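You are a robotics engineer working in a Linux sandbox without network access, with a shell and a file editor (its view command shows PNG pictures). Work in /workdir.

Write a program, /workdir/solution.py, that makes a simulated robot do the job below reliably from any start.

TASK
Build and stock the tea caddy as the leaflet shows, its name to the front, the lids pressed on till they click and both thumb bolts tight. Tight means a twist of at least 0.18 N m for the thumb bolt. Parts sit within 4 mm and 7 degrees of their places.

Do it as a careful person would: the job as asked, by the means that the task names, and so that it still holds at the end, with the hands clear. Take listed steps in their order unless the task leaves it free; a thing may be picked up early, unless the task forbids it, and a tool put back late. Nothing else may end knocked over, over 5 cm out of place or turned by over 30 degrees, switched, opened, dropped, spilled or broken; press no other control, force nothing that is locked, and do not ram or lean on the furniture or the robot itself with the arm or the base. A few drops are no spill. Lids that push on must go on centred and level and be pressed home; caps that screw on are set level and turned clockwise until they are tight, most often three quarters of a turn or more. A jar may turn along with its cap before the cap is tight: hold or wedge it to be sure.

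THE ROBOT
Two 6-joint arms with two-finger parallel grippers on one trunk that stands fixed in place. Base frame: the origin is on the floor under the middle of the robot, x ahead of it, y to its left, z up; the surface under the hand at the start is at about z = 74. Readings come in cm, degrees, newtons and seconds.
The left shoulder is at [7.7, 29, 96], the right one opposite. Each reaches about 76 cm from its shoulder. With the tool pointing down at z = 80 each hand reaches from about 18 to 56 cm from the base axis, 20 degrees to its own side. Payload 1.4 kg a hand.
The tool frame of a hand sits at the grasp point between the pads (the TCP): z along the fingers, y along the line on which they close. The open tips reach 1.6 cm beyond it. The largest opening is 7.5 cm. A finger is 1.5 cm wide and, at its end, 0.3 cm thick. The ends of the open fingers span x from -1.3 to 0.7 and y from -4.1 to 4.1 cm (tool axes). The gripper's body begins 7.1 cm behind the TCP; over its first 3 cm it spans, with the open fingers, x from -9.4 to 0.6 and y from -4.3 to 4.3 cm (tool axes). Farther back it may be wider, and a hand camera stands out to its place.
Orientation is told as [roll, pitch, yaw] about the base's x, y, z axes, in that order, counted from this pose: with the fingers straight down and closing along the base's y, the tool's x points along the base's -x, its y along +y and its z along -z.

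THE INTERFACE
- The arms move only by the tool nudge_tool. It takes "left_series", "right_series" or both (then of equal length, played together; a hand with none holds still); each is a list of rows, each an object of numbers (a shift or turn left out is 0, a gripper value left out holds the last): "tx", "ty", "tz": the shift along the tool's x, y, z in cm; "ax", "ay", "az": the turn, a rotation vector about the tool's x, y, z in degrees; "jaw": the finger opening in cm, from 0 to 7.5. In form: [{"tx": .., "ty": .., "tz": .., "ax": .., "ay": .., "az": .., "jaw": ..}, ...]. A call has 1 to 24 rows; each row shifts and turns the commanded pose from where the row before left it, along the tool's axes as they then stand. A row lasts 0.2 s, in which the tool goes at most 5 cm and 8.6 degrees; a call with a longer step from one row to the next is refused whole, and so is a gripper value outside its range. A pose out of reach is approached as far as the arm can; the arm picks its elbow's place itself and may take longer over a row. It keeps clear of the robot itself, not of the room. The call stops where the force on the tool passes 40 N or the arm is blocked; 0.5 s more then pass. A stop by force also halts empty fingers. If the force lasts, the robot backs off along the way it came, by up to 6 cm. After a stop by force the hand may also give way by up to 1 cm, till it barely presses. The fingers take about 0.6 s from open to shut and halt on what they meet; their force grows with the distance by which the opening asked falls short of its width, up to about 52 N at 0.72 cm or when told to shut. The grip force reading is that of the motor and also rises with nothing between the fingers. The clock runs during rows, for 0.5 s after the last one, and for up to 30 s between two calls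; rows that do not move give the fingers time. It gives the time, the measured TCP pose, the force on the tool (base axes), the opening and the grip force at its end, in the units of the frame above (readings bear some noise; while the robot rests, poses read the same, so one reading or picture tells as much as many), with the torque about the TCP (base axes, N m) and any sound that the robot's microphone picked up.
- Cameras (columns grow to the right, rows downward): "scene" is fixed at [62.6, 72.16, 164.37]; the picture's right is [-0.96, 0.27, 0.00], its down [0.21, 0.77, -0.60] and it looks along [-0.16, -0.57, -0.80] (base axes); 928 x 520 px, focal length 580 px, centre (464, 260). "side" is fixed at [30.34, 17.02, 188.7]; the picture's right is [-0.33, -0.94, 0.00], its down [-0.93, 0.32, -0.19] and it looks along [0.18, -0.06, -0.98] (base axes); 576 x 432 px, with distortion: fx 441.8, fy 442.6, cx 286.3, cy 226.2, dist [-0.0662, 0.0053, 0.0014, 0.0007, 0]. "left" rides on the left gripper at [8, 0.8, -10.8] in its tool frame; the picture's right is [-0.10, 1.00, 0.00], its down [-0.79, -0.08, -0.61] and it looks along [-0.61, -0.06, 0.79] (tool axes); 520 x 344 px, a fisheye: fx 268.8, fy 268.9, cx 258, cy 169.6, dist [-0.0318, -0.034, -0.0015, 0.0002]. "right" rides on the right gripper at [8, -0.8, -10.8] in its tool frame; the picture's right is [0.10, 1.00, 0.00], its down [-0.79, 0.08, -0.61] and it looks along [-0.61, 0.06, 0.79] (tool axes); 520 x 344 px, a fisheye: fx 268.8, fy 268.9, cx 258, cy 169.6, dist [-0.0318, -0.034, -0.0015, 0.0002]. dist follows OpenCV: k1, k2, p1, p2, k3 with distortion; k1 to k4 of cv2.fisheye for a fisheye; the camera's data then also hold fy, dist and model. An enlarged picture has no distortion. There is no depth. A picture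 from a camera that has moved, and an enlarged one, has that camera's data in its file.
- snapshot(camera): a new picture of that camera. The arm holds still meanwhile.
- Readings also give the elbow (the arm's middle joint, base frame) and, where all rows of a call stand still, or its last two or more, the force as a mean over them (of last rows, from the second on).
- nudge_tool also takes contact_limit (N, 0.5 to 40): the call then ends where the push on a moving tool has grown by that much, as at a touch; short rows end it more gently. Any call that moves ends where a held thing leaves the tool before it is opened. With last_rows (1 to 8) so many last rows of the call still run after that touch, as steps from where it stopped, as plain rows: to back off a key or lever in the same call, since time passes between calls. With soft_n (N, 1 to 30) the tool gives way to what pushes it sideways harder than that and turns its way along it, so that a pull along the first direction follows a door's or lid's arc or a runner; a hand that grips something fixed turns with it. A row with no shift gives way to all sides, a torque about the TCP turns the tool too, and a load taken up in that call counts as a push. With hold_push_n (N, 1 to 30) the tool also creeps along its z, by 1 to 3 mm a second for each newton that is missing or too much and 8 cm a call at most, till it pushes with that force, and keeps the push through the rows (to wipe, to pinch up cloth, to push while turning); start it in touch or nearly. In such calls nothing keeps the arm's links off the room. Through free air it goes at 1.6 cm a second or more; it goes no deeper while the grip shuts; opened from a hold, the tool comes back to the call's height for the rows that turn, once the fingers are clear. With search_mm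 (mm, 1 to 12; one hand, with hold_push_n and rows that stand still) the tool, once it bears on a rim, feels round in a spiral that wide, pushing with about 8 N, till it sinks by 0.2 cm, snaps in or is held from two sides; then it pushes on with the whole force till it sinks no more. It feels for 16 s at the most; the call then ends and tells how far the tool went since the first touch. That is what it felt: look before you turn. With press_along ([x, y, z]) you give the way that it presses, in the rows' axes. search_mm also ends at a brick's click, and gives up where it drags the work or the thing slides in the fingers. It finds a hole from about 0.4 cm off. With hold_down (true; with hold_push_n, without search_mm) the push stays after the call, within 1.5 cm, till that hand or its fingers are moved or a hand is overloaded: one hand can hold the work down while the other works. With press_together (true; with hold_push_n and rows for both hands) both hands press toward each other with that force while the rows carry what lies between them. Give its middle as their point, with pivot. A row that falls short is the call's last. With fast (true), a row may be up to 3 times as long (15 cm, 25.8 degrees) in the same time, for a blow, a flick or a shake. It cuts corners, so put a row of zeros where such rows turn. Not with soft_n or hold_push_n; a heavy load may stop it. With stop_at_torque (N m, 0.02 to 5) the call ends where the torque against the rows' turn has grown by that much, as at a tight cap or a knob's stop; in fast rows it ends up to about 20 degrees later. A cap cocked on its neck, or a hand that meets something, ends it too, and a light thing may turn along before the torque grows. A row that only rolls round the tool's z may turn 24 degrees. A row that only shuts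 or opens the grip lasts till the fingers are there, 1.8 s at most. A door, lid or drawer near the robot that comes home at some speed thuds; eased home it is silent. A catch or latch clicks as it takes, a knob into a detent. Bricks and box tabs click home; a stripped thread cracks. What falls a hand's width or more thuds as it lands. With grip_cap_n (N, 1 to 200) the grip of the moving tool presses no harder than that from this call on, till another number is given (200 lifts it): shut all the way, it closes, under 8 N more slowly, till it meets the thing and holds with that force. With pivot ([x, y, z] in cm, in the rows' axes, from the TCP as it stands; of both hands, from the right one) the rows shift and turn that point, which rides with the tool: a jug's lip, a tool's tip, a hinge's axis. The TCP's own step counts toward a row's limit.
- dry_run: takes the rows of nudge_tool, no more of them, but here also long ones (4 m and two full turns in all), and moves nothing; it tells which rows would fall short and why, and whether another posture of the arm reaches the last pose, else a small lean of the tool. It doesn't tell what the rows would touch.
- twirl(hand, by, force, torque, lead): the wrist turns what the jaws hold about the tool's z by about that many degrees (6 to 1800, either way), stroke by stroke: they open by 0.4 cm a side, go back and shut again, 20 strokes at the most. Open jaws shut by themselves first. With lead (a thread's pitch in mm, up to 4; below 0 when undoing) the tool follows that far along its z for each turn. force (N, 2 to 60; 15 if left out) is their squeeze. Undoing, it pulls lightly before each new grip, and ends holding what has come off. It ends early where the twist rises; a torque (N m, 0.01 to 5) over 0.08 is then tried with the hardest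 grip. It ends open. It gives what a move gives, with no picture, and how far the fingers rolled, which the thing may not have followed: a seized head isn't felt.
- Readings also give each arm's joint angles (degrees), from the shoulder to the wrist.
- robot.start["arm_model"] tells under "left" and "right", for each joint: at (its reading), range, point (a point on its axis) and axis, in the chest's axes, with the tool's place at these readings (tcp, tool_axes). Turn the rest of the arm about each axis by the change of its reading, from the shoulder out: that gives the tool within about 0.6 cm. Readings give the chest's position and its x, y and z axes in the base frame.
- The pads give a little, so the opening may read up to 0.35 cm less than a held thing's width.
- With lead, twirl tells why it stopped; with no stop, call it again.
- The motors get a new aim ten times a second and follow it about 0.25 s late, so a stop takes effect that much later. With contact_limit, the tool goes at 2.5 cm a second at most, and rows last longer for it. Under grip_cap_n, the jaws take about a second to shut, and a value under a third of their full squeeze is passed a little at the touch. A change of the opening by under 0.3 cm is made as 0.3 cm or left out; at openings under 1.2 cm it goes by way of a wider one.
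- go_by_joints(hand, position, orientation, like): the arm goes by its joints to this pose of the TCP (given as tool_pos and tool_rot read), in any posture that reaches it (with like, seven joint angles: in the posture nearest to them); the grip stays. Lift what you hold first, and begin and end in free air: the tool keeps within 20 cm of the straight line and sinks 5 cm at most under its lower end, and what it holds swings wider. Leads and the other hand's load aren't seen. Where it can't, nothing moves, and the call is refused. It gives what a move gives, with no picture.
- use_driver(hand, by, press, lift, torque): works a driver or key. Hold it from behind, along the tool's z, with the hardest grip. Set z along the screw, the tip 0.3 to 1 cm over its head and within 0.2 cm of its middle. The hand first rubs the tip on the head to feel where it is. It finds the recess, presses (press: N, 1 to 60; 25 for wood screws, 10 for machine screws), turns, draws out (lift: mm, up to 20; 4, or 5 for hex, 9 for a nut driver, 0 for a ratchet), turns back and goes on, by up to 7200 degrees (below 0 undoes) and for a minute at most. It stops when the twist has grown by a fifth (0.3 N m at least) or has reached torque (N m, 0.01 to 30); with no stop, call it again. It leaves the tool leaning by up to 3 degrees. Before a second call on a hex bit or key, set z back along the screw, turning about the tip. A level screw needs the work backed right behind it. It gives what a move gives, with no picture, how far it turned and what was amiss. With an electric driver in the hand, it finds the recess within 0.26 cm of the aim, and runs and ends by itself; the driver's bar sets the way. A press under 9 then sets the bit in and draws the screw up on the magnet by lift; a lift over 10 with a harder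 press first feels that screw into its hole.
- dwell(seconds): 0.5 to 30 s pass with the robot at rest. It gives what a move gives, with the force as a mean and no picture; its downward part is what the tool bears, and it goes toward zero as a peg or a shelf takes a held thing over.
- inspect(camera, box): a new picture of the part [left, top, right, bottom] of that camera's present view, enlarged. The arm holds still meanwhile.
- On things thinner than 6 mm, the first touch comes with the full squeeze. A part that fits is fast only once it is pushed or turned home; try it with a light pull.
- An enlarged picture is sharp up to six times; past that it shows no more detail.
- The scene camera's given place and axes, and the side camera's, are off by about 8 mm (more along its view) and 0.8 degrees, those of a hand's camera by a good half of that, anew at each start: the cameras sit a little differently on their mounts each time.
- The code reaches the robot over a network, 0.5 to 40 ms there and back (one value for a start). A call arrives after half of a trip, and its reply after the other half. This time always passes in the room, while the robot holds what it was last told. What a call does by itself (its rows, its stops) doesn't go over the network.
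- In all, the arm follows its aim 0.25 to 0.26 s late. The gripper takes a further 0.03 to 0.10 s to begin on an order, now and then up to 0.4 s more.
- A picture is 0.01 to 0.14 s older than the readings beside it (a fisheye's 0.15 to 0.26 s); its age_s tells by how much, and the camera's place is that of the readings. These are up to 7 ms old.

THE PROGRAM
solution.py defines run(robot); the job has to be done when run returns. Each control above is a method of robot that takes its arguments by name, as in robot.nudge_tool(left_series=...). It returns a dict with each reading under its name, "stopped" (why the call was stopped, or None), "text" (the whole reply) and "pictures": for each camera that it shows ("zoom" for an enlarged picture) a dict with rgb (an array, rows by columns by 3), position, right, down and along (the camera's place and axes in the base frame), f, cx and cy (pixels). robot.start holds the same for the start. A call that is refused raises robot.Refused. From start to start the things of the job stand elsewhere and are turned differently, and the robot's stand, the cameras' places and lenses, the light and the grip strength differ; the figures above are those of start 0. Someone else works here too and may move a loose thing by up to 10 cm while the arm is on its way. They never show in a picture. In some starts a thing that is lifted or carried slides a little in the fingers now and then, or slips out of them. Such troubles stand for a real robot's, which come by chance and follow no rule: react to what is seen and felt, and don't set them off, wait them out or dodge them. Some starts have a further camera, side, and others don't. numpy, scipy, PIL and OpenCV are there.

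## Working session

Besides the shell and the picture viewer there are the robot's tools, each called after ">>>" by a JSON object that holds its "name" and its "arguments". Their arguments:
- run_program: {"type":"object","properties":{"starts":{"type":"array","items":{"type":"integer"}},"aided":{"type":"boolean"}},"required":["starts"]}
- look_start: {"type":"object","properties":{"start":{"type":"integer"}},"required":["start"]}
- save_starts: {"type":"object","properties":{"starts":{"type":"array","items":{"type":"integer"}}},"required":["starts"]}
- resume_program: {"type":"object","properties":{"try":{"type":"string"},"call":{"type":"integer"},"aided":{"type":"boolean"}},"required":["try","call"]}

Start 0 reads:
time: 0.0
left_tool_pos: [30.33, 13.55, 99.55]
left_tool_rot: [-0.5, 0.1, -0.3]
left_ft_force: [0.1, 0.6, -0.1]
left_ft_torque: [0.03, -0.01, 0.02]
left_opening: 7.5
left_gripper_force: 0.0
left_joint angles: [29.6, 12.9, 0.0, 86.7, 80.3, 89.5, 29.2]
left_elbow: [12.9, 26.12, 121.69]
right_tool_pos: [27.75, -44.2, 99.41]
right_tool_rot: [-0.8, -0.1, -0.2]
right_ft_force: [-0.3, 0.8, -0.1]
right_ft_torque: [-0.01, 0.02, 0.0]
right_opening: 7.5
right_gripper_force: 0.0
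right_joint angles: [-28.1, 5.2, 0.0, 96.0, 78.4, 90.7, -27.9]
right_elbow: [9.91, -32.12, 122.31]
chest position: [0.01, 0.01, 95.99]
chest axes: [[1.0, -0.0002, 0.0], [0.0002, 1.0, 0.0], [0.0, 0.0, 1.0]]
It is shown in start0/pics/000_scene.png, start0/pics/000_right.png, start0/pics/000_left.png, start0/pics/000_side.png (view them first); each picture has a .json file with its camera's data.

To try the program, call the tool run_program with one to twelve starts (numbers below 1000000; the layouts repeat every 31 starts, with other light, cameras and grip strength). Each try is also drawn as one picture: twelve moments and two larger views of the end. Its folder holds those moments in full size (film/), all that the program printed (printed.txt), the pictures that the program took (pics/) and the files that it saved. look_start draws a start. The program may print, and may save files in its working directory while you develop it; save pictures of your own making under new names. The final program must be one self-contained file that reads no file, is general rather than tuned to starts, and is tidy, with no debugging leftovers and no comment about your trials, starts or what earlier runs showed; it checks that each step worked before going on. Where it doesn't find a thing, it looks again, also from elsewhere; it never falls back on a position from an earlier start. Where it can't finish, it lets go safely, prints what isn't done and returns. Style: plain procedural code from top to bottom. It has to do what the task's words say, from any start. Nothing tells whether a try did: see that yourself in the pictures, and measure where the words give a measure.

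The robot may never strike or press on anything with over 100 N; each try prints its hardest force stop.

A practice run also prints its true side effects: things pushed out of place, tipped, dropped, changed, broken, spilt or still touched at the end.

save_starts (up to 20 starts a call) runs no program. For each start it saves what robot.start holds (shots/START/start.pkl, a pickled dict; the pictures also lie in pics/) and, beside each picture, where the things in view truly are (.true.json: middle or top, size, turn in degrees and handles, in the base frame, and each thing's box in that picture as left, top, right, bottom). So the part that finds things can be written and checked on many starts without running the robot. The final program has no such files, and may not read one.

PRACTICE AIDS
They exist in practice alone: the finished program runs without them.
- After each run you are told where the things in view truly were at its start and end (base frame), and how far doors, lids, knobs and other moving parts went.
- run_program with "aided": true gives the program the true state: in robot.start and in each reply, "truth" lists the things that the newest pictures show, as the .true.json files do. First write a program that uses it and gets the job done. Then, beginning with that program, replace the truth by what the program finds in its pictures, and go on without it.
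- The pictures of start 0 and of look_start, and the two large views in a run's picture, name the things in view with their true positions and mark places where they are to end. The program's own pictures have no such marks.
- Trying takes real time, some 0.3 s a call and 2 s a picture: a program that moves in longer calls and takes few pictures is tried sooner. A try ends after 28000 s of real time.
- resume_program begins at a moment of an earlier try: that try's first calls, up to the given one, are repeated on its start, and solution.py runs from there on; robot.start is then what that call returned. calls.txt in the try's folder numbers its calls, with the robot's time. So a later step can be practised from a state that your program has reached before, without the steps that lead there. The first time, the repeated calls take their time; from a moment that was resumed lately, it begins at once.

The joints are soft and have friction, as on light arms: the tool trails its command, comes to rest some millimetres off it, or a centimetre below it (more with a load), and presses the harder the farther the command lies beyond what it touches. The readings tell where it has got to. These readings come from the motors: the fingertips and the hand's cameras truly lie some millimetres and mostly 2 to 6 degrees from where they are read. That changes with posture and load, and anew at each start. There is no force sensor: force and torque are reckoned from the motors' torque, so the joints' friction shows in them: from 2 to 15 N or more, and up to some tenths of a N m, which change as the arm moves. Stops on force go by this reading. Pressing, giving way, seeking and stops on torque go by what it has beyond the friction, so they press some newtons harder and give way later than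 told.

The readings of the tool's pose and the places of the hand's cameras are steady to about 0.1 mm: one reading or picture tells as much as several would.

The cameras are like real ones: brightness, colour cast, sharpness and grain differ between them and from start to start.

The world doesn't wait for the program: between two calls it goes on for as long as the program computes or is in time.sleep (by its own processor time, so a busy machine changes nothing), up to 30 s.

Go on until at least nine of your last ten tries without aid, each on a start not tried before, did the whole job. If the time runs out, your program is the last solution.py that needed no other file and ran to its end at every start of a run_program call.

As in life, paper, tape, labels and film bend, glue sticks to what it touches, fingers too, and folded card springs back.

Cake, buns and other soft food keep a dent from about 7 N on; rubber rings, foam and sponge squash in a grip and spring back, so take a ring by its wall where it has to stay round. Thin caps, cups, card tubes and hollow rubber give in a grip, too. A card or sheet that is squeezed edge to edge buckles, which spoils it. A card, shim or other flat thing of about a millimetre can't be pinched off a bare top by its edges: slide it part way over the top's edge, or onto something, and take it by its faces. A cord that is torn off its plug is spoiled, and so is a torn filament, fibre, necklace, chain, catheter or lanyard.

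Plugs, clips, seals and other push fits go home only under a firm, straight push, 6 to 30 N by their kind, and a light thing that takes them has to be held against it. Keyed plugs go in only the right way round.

```bash
cd /workdir; ls -laR . | head -50; cat start0/pics/*.json; nproc; free -g; python3 -V; pip list 2>/dev/null
```

```text
.:
total 16
drwxr-xr-x  4 agent agent 4096 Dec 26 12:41 .
drwxr-xr-x 22 root  root  4096 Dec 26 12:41 ..
drwxr-xr-x  2 agent agent 4096 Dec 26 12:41 pics
drwxr-xr-x  3 agent agent 4096 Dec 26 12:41 start0

./pics:
total 8
drwxr-xr-x 2 agent agent 4096 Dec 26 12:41 .
drwxr-xr-x 4 agent agent 4096 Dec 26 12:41 ..

./start0:
total 12
drwxr-xr-x 3 agent agent 4096 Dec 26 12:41 .
drwxr-xr-x 4 agent agent 4096 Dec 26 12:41 ..
drwxr-xr-x 2 agent agent 4096 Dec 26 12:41 pics

./start0/pics:
total 1540
drwxr-xr-x 2 agent agent   4096 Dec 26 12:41 .
drwxr-xr-x 3 agent agent   4096 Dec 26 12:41 ..
-rw-r--r-- 1 agent agent    274 Jan  1  1970 000_left.json
-rw-r--r-- 1 agent agent 272304 Jan  1  1970 000_left.png
-rw-r--r-- 1 agent agent    274 Jan  1  1970 000_right.json
-rw-r--r-- 1 agent agent 284381 Jan  1  1970 000_right.png
-rw-r--r-- 1 agent agent    194 Jan  1  1970 000_scene.json
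-rw-r--r-- 1 agent agent 631888 Jan  1  1970 000_scene.png
-rw-r--r-- 1 agent agent    274 Jan  1  1970 000_side.json
-rw-r--r-- 1 agent agent 355116 Jan  1  1970 000_side.png
{"position": [22.36, 14.35, 110.34], "right": [0.103, 0.9946, -0.0098], "down": [0.7882, -0.0756, 0.6108], "along": [0.6068, -0.0706, -0.7917], "f": 268.8, "cx": 258.0, "cy": 169.6, "fy": 268.9, "dist": [-0.0318, -0.034, -0.0015, 0.0002], "model": "fisheye", "age_s": 0.211}{"position": [19.82, -44.76, 110.21], "right": [-0.094, 0.9954, -0.0146], "down": [0.7866, 0.0833, 0.6119], "along": [0.6104, 0.0461, -0.7908], "f": 268.8, "cx": 258.0, "cy": 169.6, "fy": 268.9, "dist": [-0.0318, -0.034, -0.0015, 0.0002], "model": "fisheye", "age_s": 0.182}{"position": [62.6, 72.16, 164.37], "right": [-0.9642, 0.2653, 0.0], "down": [0.2131, 0.7747, -0.5954], "along": [-0.1579, -0.574, -0.8034], "f": 579.8, "cx": 464.0, "cy": 260.0, "age_s": 0.033}{"position": [30.34, 17.02, 188.7], "right": [-0.3284, -0.9445, 0.0], "down": [-0.9273, 0.3224, -0.1901], "along": [0.1796, -0.0624, -0.9818], "f": 441.8, "cx": 286.3, "cy": 226.2, "fy": 442.6, "dist": [-0.0662, 0.0053, 0.0014, 0.0007, 0], "model": "radial", "age_s": 0.027}2
               total        used        free      shared  buff/cache   available
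Mem:               3           0           3           0           0           3
Swap:              0           0           0
Python 3.13.15
```

View /workdir/start0/pics/000_scene.png

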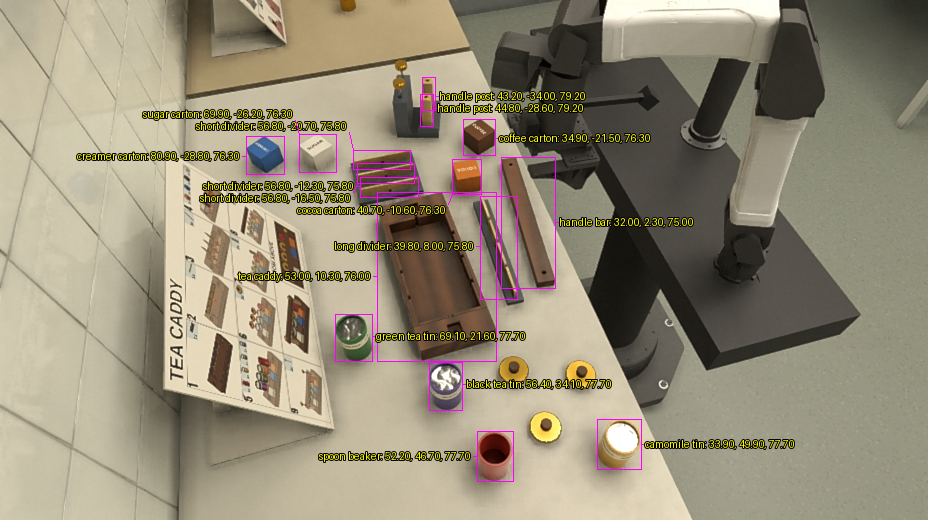

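View /workdir/start0/pics/000_right.png

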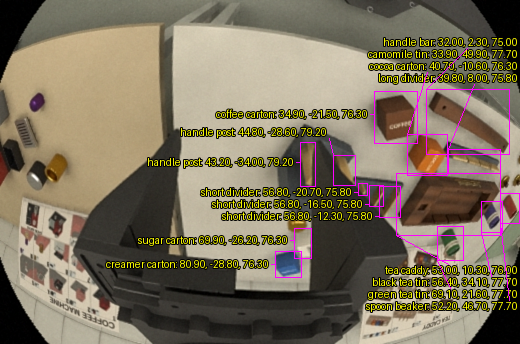

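View /workdir/start0/pics/000_left.png

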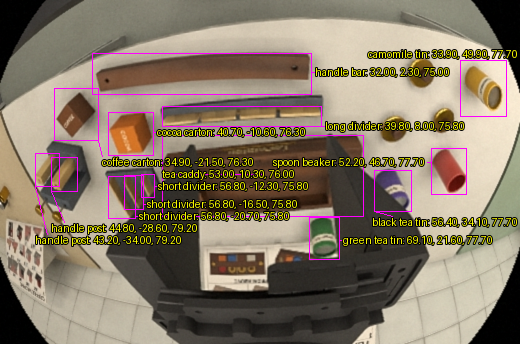

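View /workdir/start0/pics/000_side.png

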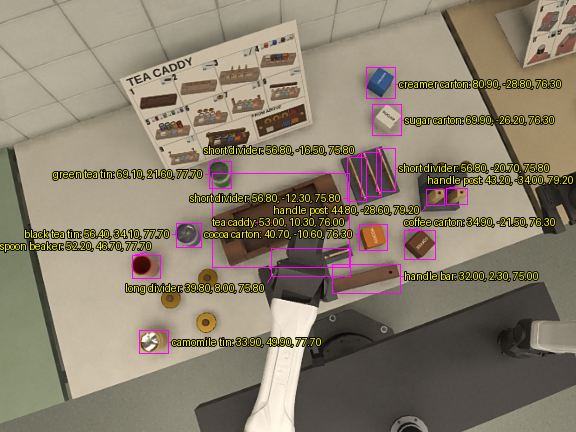

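>>> {"name": "save_starts", "arguments": {"starts": [0,1,2,3,4,5,6,7,8,9,10,11,12,13,14,15,16,17,18,19]}}

```text
shots/0: start.pkl, pics/000_scene.true.json, pics/000_right.true.json, pics/000_left.true.json, pics/000_side.true.json
shots/1: start.pkl, pics/000_scene.true.json, pics/000_right.true.json, pics/000_left.true.json, pics/000_side.true.json
shots/2: start.pkl, pics/000_scene.true.json, pics/000_right.true.json, pics/000_left.true.json, pics/000_side.true.json
shots/3: start.pkl, pics/000_scene.true.json, pics/000_right.true.json, pics/000_left.true.json, pics/000_side.true.json
shots/4: start.pkl, pics/000_scene.true.json, pics/000_right.true.json, pics/000_left.true.json, pics/000_side.true.json
shots/5: start.pkl, pics/000_scene.true.json, pics/000_right.true.json, pics/000_left.true.json, pics/000_side.true.json
shots/6: start.pkl, pics/000_scene.true.json, pics/000_right.true.json, pics/000_left.true.json, pics/000_side.true.json
shots/7: start.pkl, pics/000_scene.true.json, pics/000_right.true.json, pics/000_left.true.json, pics/000_side.true.json
shots/8: start.pkl, pics/000_scene.true.json, pics/000_right.true.json, pics/000_left.true.json, pics/000_side.true.json
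shots/9: start.pkl, pics/000_scene.true.json, pics/000_right.true.json, pics/000_left.true.json, pics/000_side.true.json
shots/10: start.pkl, pics/000_scene.true.json, pics/000_right.true.json, pics/000_left.true.json, pics/000_side.true.json
shots/11: start.pkl, pics/000_scene.true.json, pics/000_right.true.json, pics/000_left.true.json, pics/000_side.true.json
shots/12: start.pkl, pics/000_scene.true.json, pics/000_right.true.json, pics/000_left.true.json, pics/000_side.true.json
shots/13: start.pkl, pics/000_scene.true.json, pics/000_right.true.json, pics/000_left.true.json, pics/000_side.true.json
shots/14: start.pkl, pics/000_scene.true.json, pics/000_right.true.json, pics/000_left.true.json, pics/000_side.true.json
shots/15: start.pkl, pics/000_scene.true.json, pics/000_right.true.json, pics/000_left.true.json, pics/000_side.true.json
shots/16: start.pkl, pics/000_scene.true.json, pics/000_right.true.json, pics/000_left.true.json, pics/000_side.true.json
shots/17: start.pkl, pics/000_scene.true.json, pics/000_right.true.json, pics/000_left.true.json, pics/000_side.true.json
shots/18: start.pkl, pics/000_scene.true.json, pics/000_right.true.json, pics/000_left.true.json, pics/000_side.true.json
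shots/19: start.pkl, pics/000_scene.true.json, pics/000_right.true.json, pics/000_left.true.json, pics/000_side.true.json
```

```bash
cd /workdir; cat > solution.py <<'E'
def run(robot):
    print({k:v for k,v in robot.start.items() if k!='pictures'})
    r=robot.inspect(camera="side", box=[115,15,320,175]); print(r['text'])
    print({k:v for k,v in r['pictures']['zoom'].items() if k!='rgb'}, r['pictures']['zoom']['rgb'].shape)
    for b in ([120,50,220,125],[200,20,300,95],[140,100,240,175],[220,70,320,145]):
        r=robot.inspect(camera="side", box=b)
    r=robot.inspect(camera="scene", box=[150,150,350,440]); print(r['text'])
    r=robot.inspect(camera="scene", box=[370,180,520,370]); print(r['text'])
    r=robot.inspect(camera="scene", box=[340,50,500,210]); print(r['text'])
    r=robot.inspect(camera="scene", box=[420,340,660,490]); print(r['text'])
    r=robot.inspect(camera="scene", box=[460,150,570,310]); print(r['text'])
E
```

```text
(no output)
```

>>> {"name": "run_program", "arguments": {"starts": [0], "aided": true}}

```text
start 0: the program ran to its end; ended at 0 s after 10 calls; force stops 0; side effects: none; picture: runs/002_start0/film.png
truly, at the start (base frame, cm): tea caddy middle [53.0, 10.3, 76.0], turned -88.0 degrees; long divider middle [39.8, 8.0, 75.8], turned -91.0 degrees; short divider middle [56.8, -12.3, 75.8], turned -90.0 degrees; short divider middle [56.8, -16.5, 75.8], turned -90.0 degrees; short divider middle [56.8, -20.7, 75.8], turned -90.0 degrees; sugar carton middle [69.9, -26.2, 76.3], turned -150.0 degrees; coffee carton middle [34.9, -21.5, 76.3], turned 115.0 degrees; creamer carton middle [80.9, -28.8, 76.3], turned -55.0 degrees; cocoa carton middle [40.7, -10.6, 76.3], turned -3.0 degrees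; black tea tin middle [56.4, 34.1, 77.7], turned 81.0 degrees; green tea tin middle [69.1, 21.6, 77.7], turned 34.0 degrees; camomile tin middle [33.9, 49.9, 77.7], turned -32.0 degrees; spoon beaker middle [52.2, 46.7, 77.7], turned 128.0 degrees; handle post middle [44.8, -28.6, 79.2], turned -107.0 degrees; handle post middle [43.2, -34.0, 79.2], turned -107.0 degrees; handle bar middle [32.0, 2.3, 75.0], turned -95.0 degrees
truly, at the end (base frame, cm): tea caddy middle [53.0, 10.3, 76.0], turned -88.0 degrees; long divider middle [39.8, 8.0, 75.8], turned -91.0 degrees; short divider middle [56.8, -12.3, 75.8], turned -90.0 degrees; short divider middle [56.8, -16.5, 75.8], turned -90.0 degrees; short divider middle [56.8, -20.7, 75.8], turned -90.0 degrees; sugar carton middle [69.9, -26.2, 76.3], turned -150.0 degrees; coffee carton middle [34.9, -21.5, 76.3], turned 115.0 degrees; creamer carton middle [80.9, -28.8, 76.3], turned -55.0 degrees; cocoa carton middle [40.7, -10.6, 76.3], turned -3.0 degrees; black tea tin middle [56.4, 34.1, 77.7], turned 81.0 degrees; green tea tin middle [69.1, 21.6, 77.7], turned 34.0 degrees; camomile tin middle [33.9, 49.9, 77.7], turned -32.0 degrees; spoon beaker middle [52.2, 46.7, 77.7], turned 128.0 degrees; handle post middle [44.8, -28.6, 79.2], turned -107.0 degrees; handle post middle [43.2, -34.0, 79.2], turned -107.0 degrees; handle bar middle [32.0, 2.3, 75.0], turned -95.0 degrees
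': 0, 'foot_top_z': [74.0, 81.4]}, {'name': 'spoon beaker', 'centre': [52.2, 46.7, 77.7], 'size': [5.1, 5.1, 7.4], 'yaw': 128.0, 'tilt': 0, 'foot_top_z': [74.0, 81.4]}, {'name': 'handle post', 'centre': [44.8, -28.6, 79.2], 'size': [2.2, 2.2, 9.6], 'yaw': -107.0, 'tilt': 0, 'foot_top_z': [74.4, 84.0]}, {'name': 'handle post', 'centre': [43.2, -34.0, 79.2], 'size': [2.2, 2.2, 9.6], 'yaw': -107.0, 'tilt': 0, 'foot_top_z': [74.4, 84.0]}, {'name': 'handle bar', 'centre': [32.0, 2.3, 75.0], 'size': [32.4, 3.4, 2.0], 'yaw': -95.0, 'tilt': 0, 'foot_top_z': [74.0, 76.0]}], 'arm_model': {'left': {'at': [29.58, 12.9, 0.0, 86.69, 80.28, 89.5, 29.25], 'range': [[-148.0, 173.0], [-88.0, 118.0], [0.0, 0.0], [2.0, 175.0], [-88.0, 88.0], [2.0, 178.0], [-118.0, 118.0]], 'point': [[6.0, 30.0, -4.09], [7.74, 29.01, 0.0], [7.74, 29.01, 0.0], [12.86, 26.1, 25.73], [34.74, 13.68, 27.57], [38.19, 11.73, 20.18], [34.75, 13.65, 16.64]], 'axis': [[0.0, 0.0, -1.0], [0.4936, 0.8697, 0.0], [0.0, 0.0, 0.0], [0.4936, 0.8697, 0.0], [0.4936, 0.8697, 0.0], [0.8697, -0.4936, 0.0024], [0.0022, 0.0087, 1.0]], 'slides': [False, False, False, False, False, False, False], 'tcp': [30.32, 13.56, 3.55], 'tool_axes': [[-1.0, 0.0058, 0.0021], [0.0058, 0.9999, -0.0087], [-0.0022, -0.0087, -1.0]]}, 'right': {'at': [-28.15, 5.21, 0.0, 95.96, 78.39, 90.66, -27.93], 'range': [[-148.0, 173.0], [-88.0, 118.0], [0.0, 0.0], [2.0, 175.0], [-88.0, 88.0], [2.0, 178.0], [-118.0, 118.0]], 'point': [[6.0, -30.0, -4.09], [7.76, -30.94, 0.0], [7.76, -30.94, 0.0], [9.88, -32.07, 26.29], [32.1, -43.96, 27.43], [35.63, -45.85, 20.07], [32.15, -44.04, 16.5]], 'axis': [[0.0, 0.0, 1.0], [0.4718, 0.8817, 0.0], [0.0, 0.0, 0.0], [0.4718, 0.8817, 0.0], [0.4718, 0.8817, 0.0], [-0.8817, 0.4718, -0.0079], [0.0015, -0.0138, -0.9999]], 'slides':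 [False, False, False, False, False, False, False], 'tcp': [27.77, -44.2, 3.4], 'tool_axes': [[-1.0, 0.004, -0.0016], [0.004, 0.9999, -0.0138], [0.0015, -0.0138, -0.9999]]}}}
2.62 times; it has an f, cx and cy of its own
{'position': array([ 30.34,  17.02, 188.7 ]), 'right': array([-0.3284, -0.9445,  0.    ]), 'down': array([-0.9273,  0.3224, -0.1901]), 'along': array([ 0.1796, -0.0624, -0.9818]), 'f': 1159.1, 'cx': 474.4, 'cy': 569.3, 'age_s': 0.043} (435, 576, 3)
1.79 times; it has an f, cx and cy of its own
2.74 times; it has an f, cx and cy of its own
3.25 times; it has an f, cx and cy of its own
3.47 times; it has an f, cx and cy of its own
3.25 times; it has an f, cx and cy of its own
```

```bash
cd /workdir; ls -R runs | head -80; cat runs/002_start0/printed.txt | head -c 5000; cat shots/0/pics/000_scene.true.json
```

```text
runs:
002_start0

runs/002_start0:
calls.txt
film
film.png
pics
printed.txt
solution.py

runs/002_start0/film:
00_0s.png
01_0s.png
02_0s.png
03_0s.png
04_0s.png
05_0s.png
06_0s.png
07_0s.png
08_0s.png
09_0s.png
10_0s.png
11_0s.png

runs/002_start0/pics:
000_left.json
000_left.png
000_right.json
000_right.png
000_scene.json
000_scene.png
000_side.json
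000_side.png
001_zoom.json
001_zoom.png
002_zoom.json
002_zoom.png
003_zoom.json
003_zoom.png
004_zoom.json
004_zoom.png
005_zoom.json
005_zoom.png
006_zoom.json
006_zoom.png
007_zoom.json
007_zoom.png
008_zoom.json
008_zoom.png
009_zoom.json
009_zoom.png
010_zoom.json
010_zoom.png
{'stopped': None, 'text': 'time: 0.0\nleft_tool_pos: [30.33, 13.55, 99.55]\nleft_tool_rot: [-0.5, 0.1, -0.3]\nleft_ft_force: [0.1, 0.6, -0.1]\nleft_ft_torque: [0.03, -0.01, 0.02]\nleft_opening: 7.5\nleft_gripper_force: 0.0\nleft_joint angles: [29.6, 12.9, 0.0, 86.7, 80.3, 89.5, 29.2]\nleft_elbow: [12.9, 26.12, 121.69]\nright_tool_pos: [27.75, -44.2, 99.41]\nright_tool_rot: [-0.8, -0.1, -0.2]\nright_ft_force: [-0.3, 0.8, -0.1]\nright_ft_torque: [-0.01, 0.02, 0.0]\nright_opening: 7.5\nright_gripper_force: 0.0\nright_joint angles: [-28.1, 5.2, 0.0, 96.0, 78.4, 90.7, -27.9]\nright_elbow: [9.91, -32.12, 122.31]\nchest position: [0.01, 0.01, 95.99]\nchest axes: [[1.0, -0.0002, 0.0], [0.0002, 1.0, 0.0], [0.0, 0.0, 1.0]]', 'time': 0.0, 'left_tool_pos': [30.33, 13.55, 99.55], 'left_tool_rot': [-0.5, 0.1, -0.3], 'left_ft_force': [0.1, 0.6, -0.1], 'left_ft_torque': [0.03, -0.01, 0.02], 'left_opening': 7.5, 'left_gripper_force': 0.0, 'left_joint angles': [29.6, 12.9, 0.0, 86.7, 80.3, 89.5, 29.2], 'left_elbow': [12.9, 26.12, 121.69], 'right_tool_pos': [27.75, -44.2, 99.41], 'right_tool_rot': [-0.8, -0.1, -0.2], 'right_ft_force': [-0.3, 0.8, -0.1], 'right_ft_torque': [-0.01, 0.02, 0.0], 'right_opening': 7.5, 'right_gripper_force': 0.0, 'right_joint angles': [-28.1, 5.2, 0.0, 96.0, 78.4, 90.7, -27.9], 'right_elbow': [9.91, -32.12, 122.31], 'chest position': [0.01, 0.01, 95.99], 'chest axes': [[1.0, -0.0002, 0.0], [0.0002, 1.0, 0.0], [0.0, 0.0, 1.0]], 'truth': [{'name': 'tea caddy', 'centre': [53.0, 10.3, 76.0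], 'size': [33.0, 13.3, 4.0], 'yaw': -88.0, 'tilt': 0, 'foot_top_z': [74.0, 78.0]}, {'name': 'long divider', 'centre': [39.8, 8.0, 75.8], 'size': [23.6, 0.5, 2.8], 'yaw': -91.0, 'tilt': 0, 'foot_top_z': [74.4, 77.2]}, {'name': 'short divider', 'centre': [56.8, -12.3, 75.8], 'size': [0.5, 12.0, 2.8], 'yaw': -90.0, 'tilt': 0, 'foot_top_z': [74.4, 77.2]}, {'name': 'short divider', 'centre': [56.8, -16.5, 75.8], 'size': [0.5, 12.0, 2.8], 'yaw': -90.0, 'tilt': 0, 'foot_top_z': [74.4, 77.2]}, {'name': 'short divider', 'centre': [56.8, -20.7, 75.8], 'size': [0.5, 12.0, 2.8], 'yaw': -90.0, 'tilt': 0, 'foot_top_z': [74.4, 77.2]}, {'name': 'sugar carton', 'centre': [69.9, -26.2, 76.3], 'size': [5.1, 5.1, 4.6], 'yaw': -150.0, 'tilt': 0, 'foot_top_z': [74.0, 78.6]}, {'name': 'coffee carton', 'centre': [34.9, -21.5, 76.3], 'size': [5.1, 5.1, 4.6], 'yaw': 115.0, 'tilt': 0, 'foot_top_z': [74.0, 78.6]}, {'name': 'creamer carton', 'centre': [80.9, -28.8, 76.3], 'size': [5.1, 5.1, 4.6], 'yaw': -55.0, 'tilt': 0, 'foot_top_z': [74.0, 78.6]}, {'name': 'cocoa carton', 'centre': [40.7, -10.6, 76.3], 'size': [5.1, 5.1, 4.6], 'yaw': -3.0, 'tilt': 0, 'foot_top_z': [74.0, 78.6]}, {'name': 'black tea tin', 'centre': [56.4, 34.1, 77.7], 'size': [5.1, 5.1, 7.4], 'yaw': 81.0, 'tilt': 0, 'foot_top_z': [74.0, 81.4]}, {'name': 'green tea tin', 'centre': [69.1, 21.6, 77.7], 'size': [5.1, 5.1, 7.4], 'yaw': 34.0, 'tilt': 0, 'foot_top_z': [74.0, 81.4]}, {'name': 'camomile tin', 'centre': [33.9, 49.9, 77.7], 'size': [5.1, 5.1, 7.4], 'yaw': -32.0, 'tilt': 0, 'foot_top_z': [74.0, 81.4]}, {'name': 'spoon beaker', 'centre': [52.2, 46.7, 77.7], 'size': [5.1, 5.1, 7.4], 'yaw': 128.0, 'tilt': 0, 'foot_top_z': [74.0, 81.4]}, {'name': 'handle post', 'centre': [44.8, -28.6, 79.2], 'size': [2.2, 2.2, 9.6], 'yaw': -107.0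, 'tilt': 0, 'foot_top_z': [74.4, 84.0]}, {'name': 'handle post', 'centre': [43.2, -34.0, 79.2], 'size': [2.2, 2.2, 9.6], 'yaw': -107.0, 'tilt': 0, 'foot_top_z': [74.4, 84.0]}, {'name': 'handle bar', 'centre': [32.0, 2.3, 75.0], 'size': [32.4, 3.4, 2.0], 'yaw': -95.0, 'tilt': 0, 'foot_top_z': [74.0, 76.0]}], 'arm_model': {'left': {'at': [29.58, 12.9, 0.0, 86.69, 80.28, 89.5, 29.25], 'range': [[-148.0, 173.0], [-88.0, 118.0], [0.0, 0.0], [2.0, 175.0], [-88.0, 88.0], [2.0, 178.0], [-118.0, 118.0]], 'point': [[6.0, 30.0, -4.09], [7.74, 29.01, 0.0], [7.74, 29.01, 0.0], [12.86, 26.1, 25.73], [34.74, 13.68, 27.57], [38.19, 11.73, 20.18], [34.75, 13.65, 16.64]], 'axis': [[0.0, 0.0, -1.0], [0.4936, 0.8697, 0.0], [0.0, 0.0, 0.0], [0.4936, 0.8697, 0.0], [0.4936, 0.8697, 0.0], [0.8697, -0.4936, 0.0024], [0.0022, 0.0087, 1.0]], 'slides': [False, False, False, False, False, False, False], 'tcp': [30.32, 13.56, 3.55], 'tool_axes': [[-1.0, 0.0058, 0.0021], [0.0058, 0.9999, -0.0087], [-0.0022, -0.0087, -1.0]]}, 'right': {'at': [-28.15, 5.21, 0.0, 95.96, 78.39, 90.66, -27.93], 'range': [[-148.0, 173.0], [-88.0, 118.0], [0.0, 0.0], [2.0, 175.0], [-88.0, 88.0], [2.0, 178.0], [-118.0, 118.0]], 'point': [[6.0, -30.0, -4.09], [7.76, -30.94, 0.0], [7.76, -30.94, 0.0], [9.88, -32.07, 26.29], [32.1, -43.96, 27.43], [35.63, -45.85, 20.07], [32.15, -44.04, 16.5]], 'axis': [[0.0, 0.0, 1.0], [0.4718, 0.8817, 0.0], [0.0, 0.0, 0.0], [0.4718, 0.8817, 0.0], [0.4718, 0.8817, 0.0], [-0.8817, 0.4718, -0.0079], [0.0015, -0.0138, -0.9999]], 'slides': [False, False, False, False, False, False, False], 'tcp': [27.77, -44.2, 3.4], 'tool_axes': [[-1.0, 0.004, -0.0016], [0.004, 0.9999, -0.0138]{"time_s": 0.0, "things": [{"name": "tea caddy", "centre": [53.0, 10.3, 76.0], "size": [33.0, 13.3, 4.0], "yaw": -88.0, "tilt":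 0, "foot_top_z": [74.0, 78.0], "box": [377, 192, 496, 361]}, {"name": "long divider", "centre": [39.8, 8.0, 75.8], "size": [23.6, 0.5, 2.8], "yaw": -91.0, "tilt": 0, "foot_top_z": [74.4, 77.2], "box": [480, 196, 517, 299]}, {"name": "short divider", "centre": [56.8, -12.3, 75.8], "size": [0.5, 12.0, 2.8], "yaw": -90.0, "tilt": 0, "foot_top_z": [74.4, 77.2], "box": [360, 177, 418, 197]}, {"name": "short divider", "centre": [56.8, -16.5, 75.8], "size": [0.5, 12.0, 2.8], "yaw": -90.0, "tilt": 0, "foot_top_z": [74.4, 77.2], "box": [357, 163, 414, 183]}, {"name": "short divider", "centre": [56.8, -20.7, 75.8], "size": [0.5, 12.0, 2.8], "yaw": -90.0, "tilt": 0, "foot_top_z": [74.4, 77.2], "box": [353, 150, 410, 169]}, {"name": "sugar carton", "centre": [69.9, -26.2, 76.3], "size": [5.1, 5.1, 4.6], "yaw": -150.0, "tilt": 0, "foot_top_z": [74.0, 78.6], "box": [299, 134, 336, 172]}, {"name": "coffee carton", "centre": [34.9, -21.5, 76.3], "size": [5.1, 5.1, 4.6], "yaw": 115.0, "tilt": 0, "foot_top_z": [74.0, 78.6], "box": [463, 119, 495, 155]}, {"name": "creamer carton", "centre": [80.9, -28.8, 76.3], "size": [5.1, 5.1, 4.6], "yaw": -55.0, "tilt": 0, "foot_top_z": [74.0, 78.6], "box": [246, 136, 284, 174]}, {"name": "cocoa carton", "centre": [40.7, -10.6, 76.3], "size": [5.1, 5.1, 4.6], "yaw": -3.0, "tilt": 0, "foot_top_z": [74.0, 78.6], "box": [452, 159, 481, 194]}, {"name": "black tea tin", "centre": [56.4, 34.1, 77.7], "size": [5.1, 5.1, 7.4], "yaw": 81.0, "tilt": 0, "foot_top_z": [74.0, 81.4], "box": [429, 362, 462, 410]}, {"name": "green tea tin", "centre": [69.1, 21.6, 77.7], "size": [5.1, 5.1, 7.4], "yaw": 34.0, "tilt": 0, "foot_top_z": [74.0, 81.4], "box": [335, 314, 372, 361]}, {"name": "camomile tin", "centre": [33.9, 49.9, 77.7], "size": [5.1, 5.1, 7.4], "yaw": -32.0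, "tilt": 0, "foot_top_z": [74.0, 81.4], "box": [597, 419, 641, 469]}, {"name": "spoon beaker", "centre": [52.2, 46.7, 77.7], "size": [5.1, 5.1, 7.4], "yaw": 128.0, "tilt": 0, "foot_top_z": [74.0, 81.4], "box": [477, 431, 513, 481]}, {"name": "handle post", "centre": [44.8, -28.6, 79.2], "size": [2.2, 2.2, 9.6], "yaw": -107.0, "tilt": 0, "foot_top_z": [74.4, 84.0], "box": [420, 94, 433, 126]}, {"name": "handle post", "centre": [43.2, -34.0, 79.2], "size": [2.2, 2.2, 9.6], "yaw": -107.0, "tilt": 0, "foot_top_z": [74.4, 84.0], "box": [422, 77, 435, 110]}, {"name": "handle bar", "centre": [32.0, 2.3, 75.0], "size": [32.4, 3.4, 2.0], "yaw": -95.0, "tilt": 0, "foot_top_z": [74.0, 76.0], "box": [501, 157, 555, 288]}]}
```

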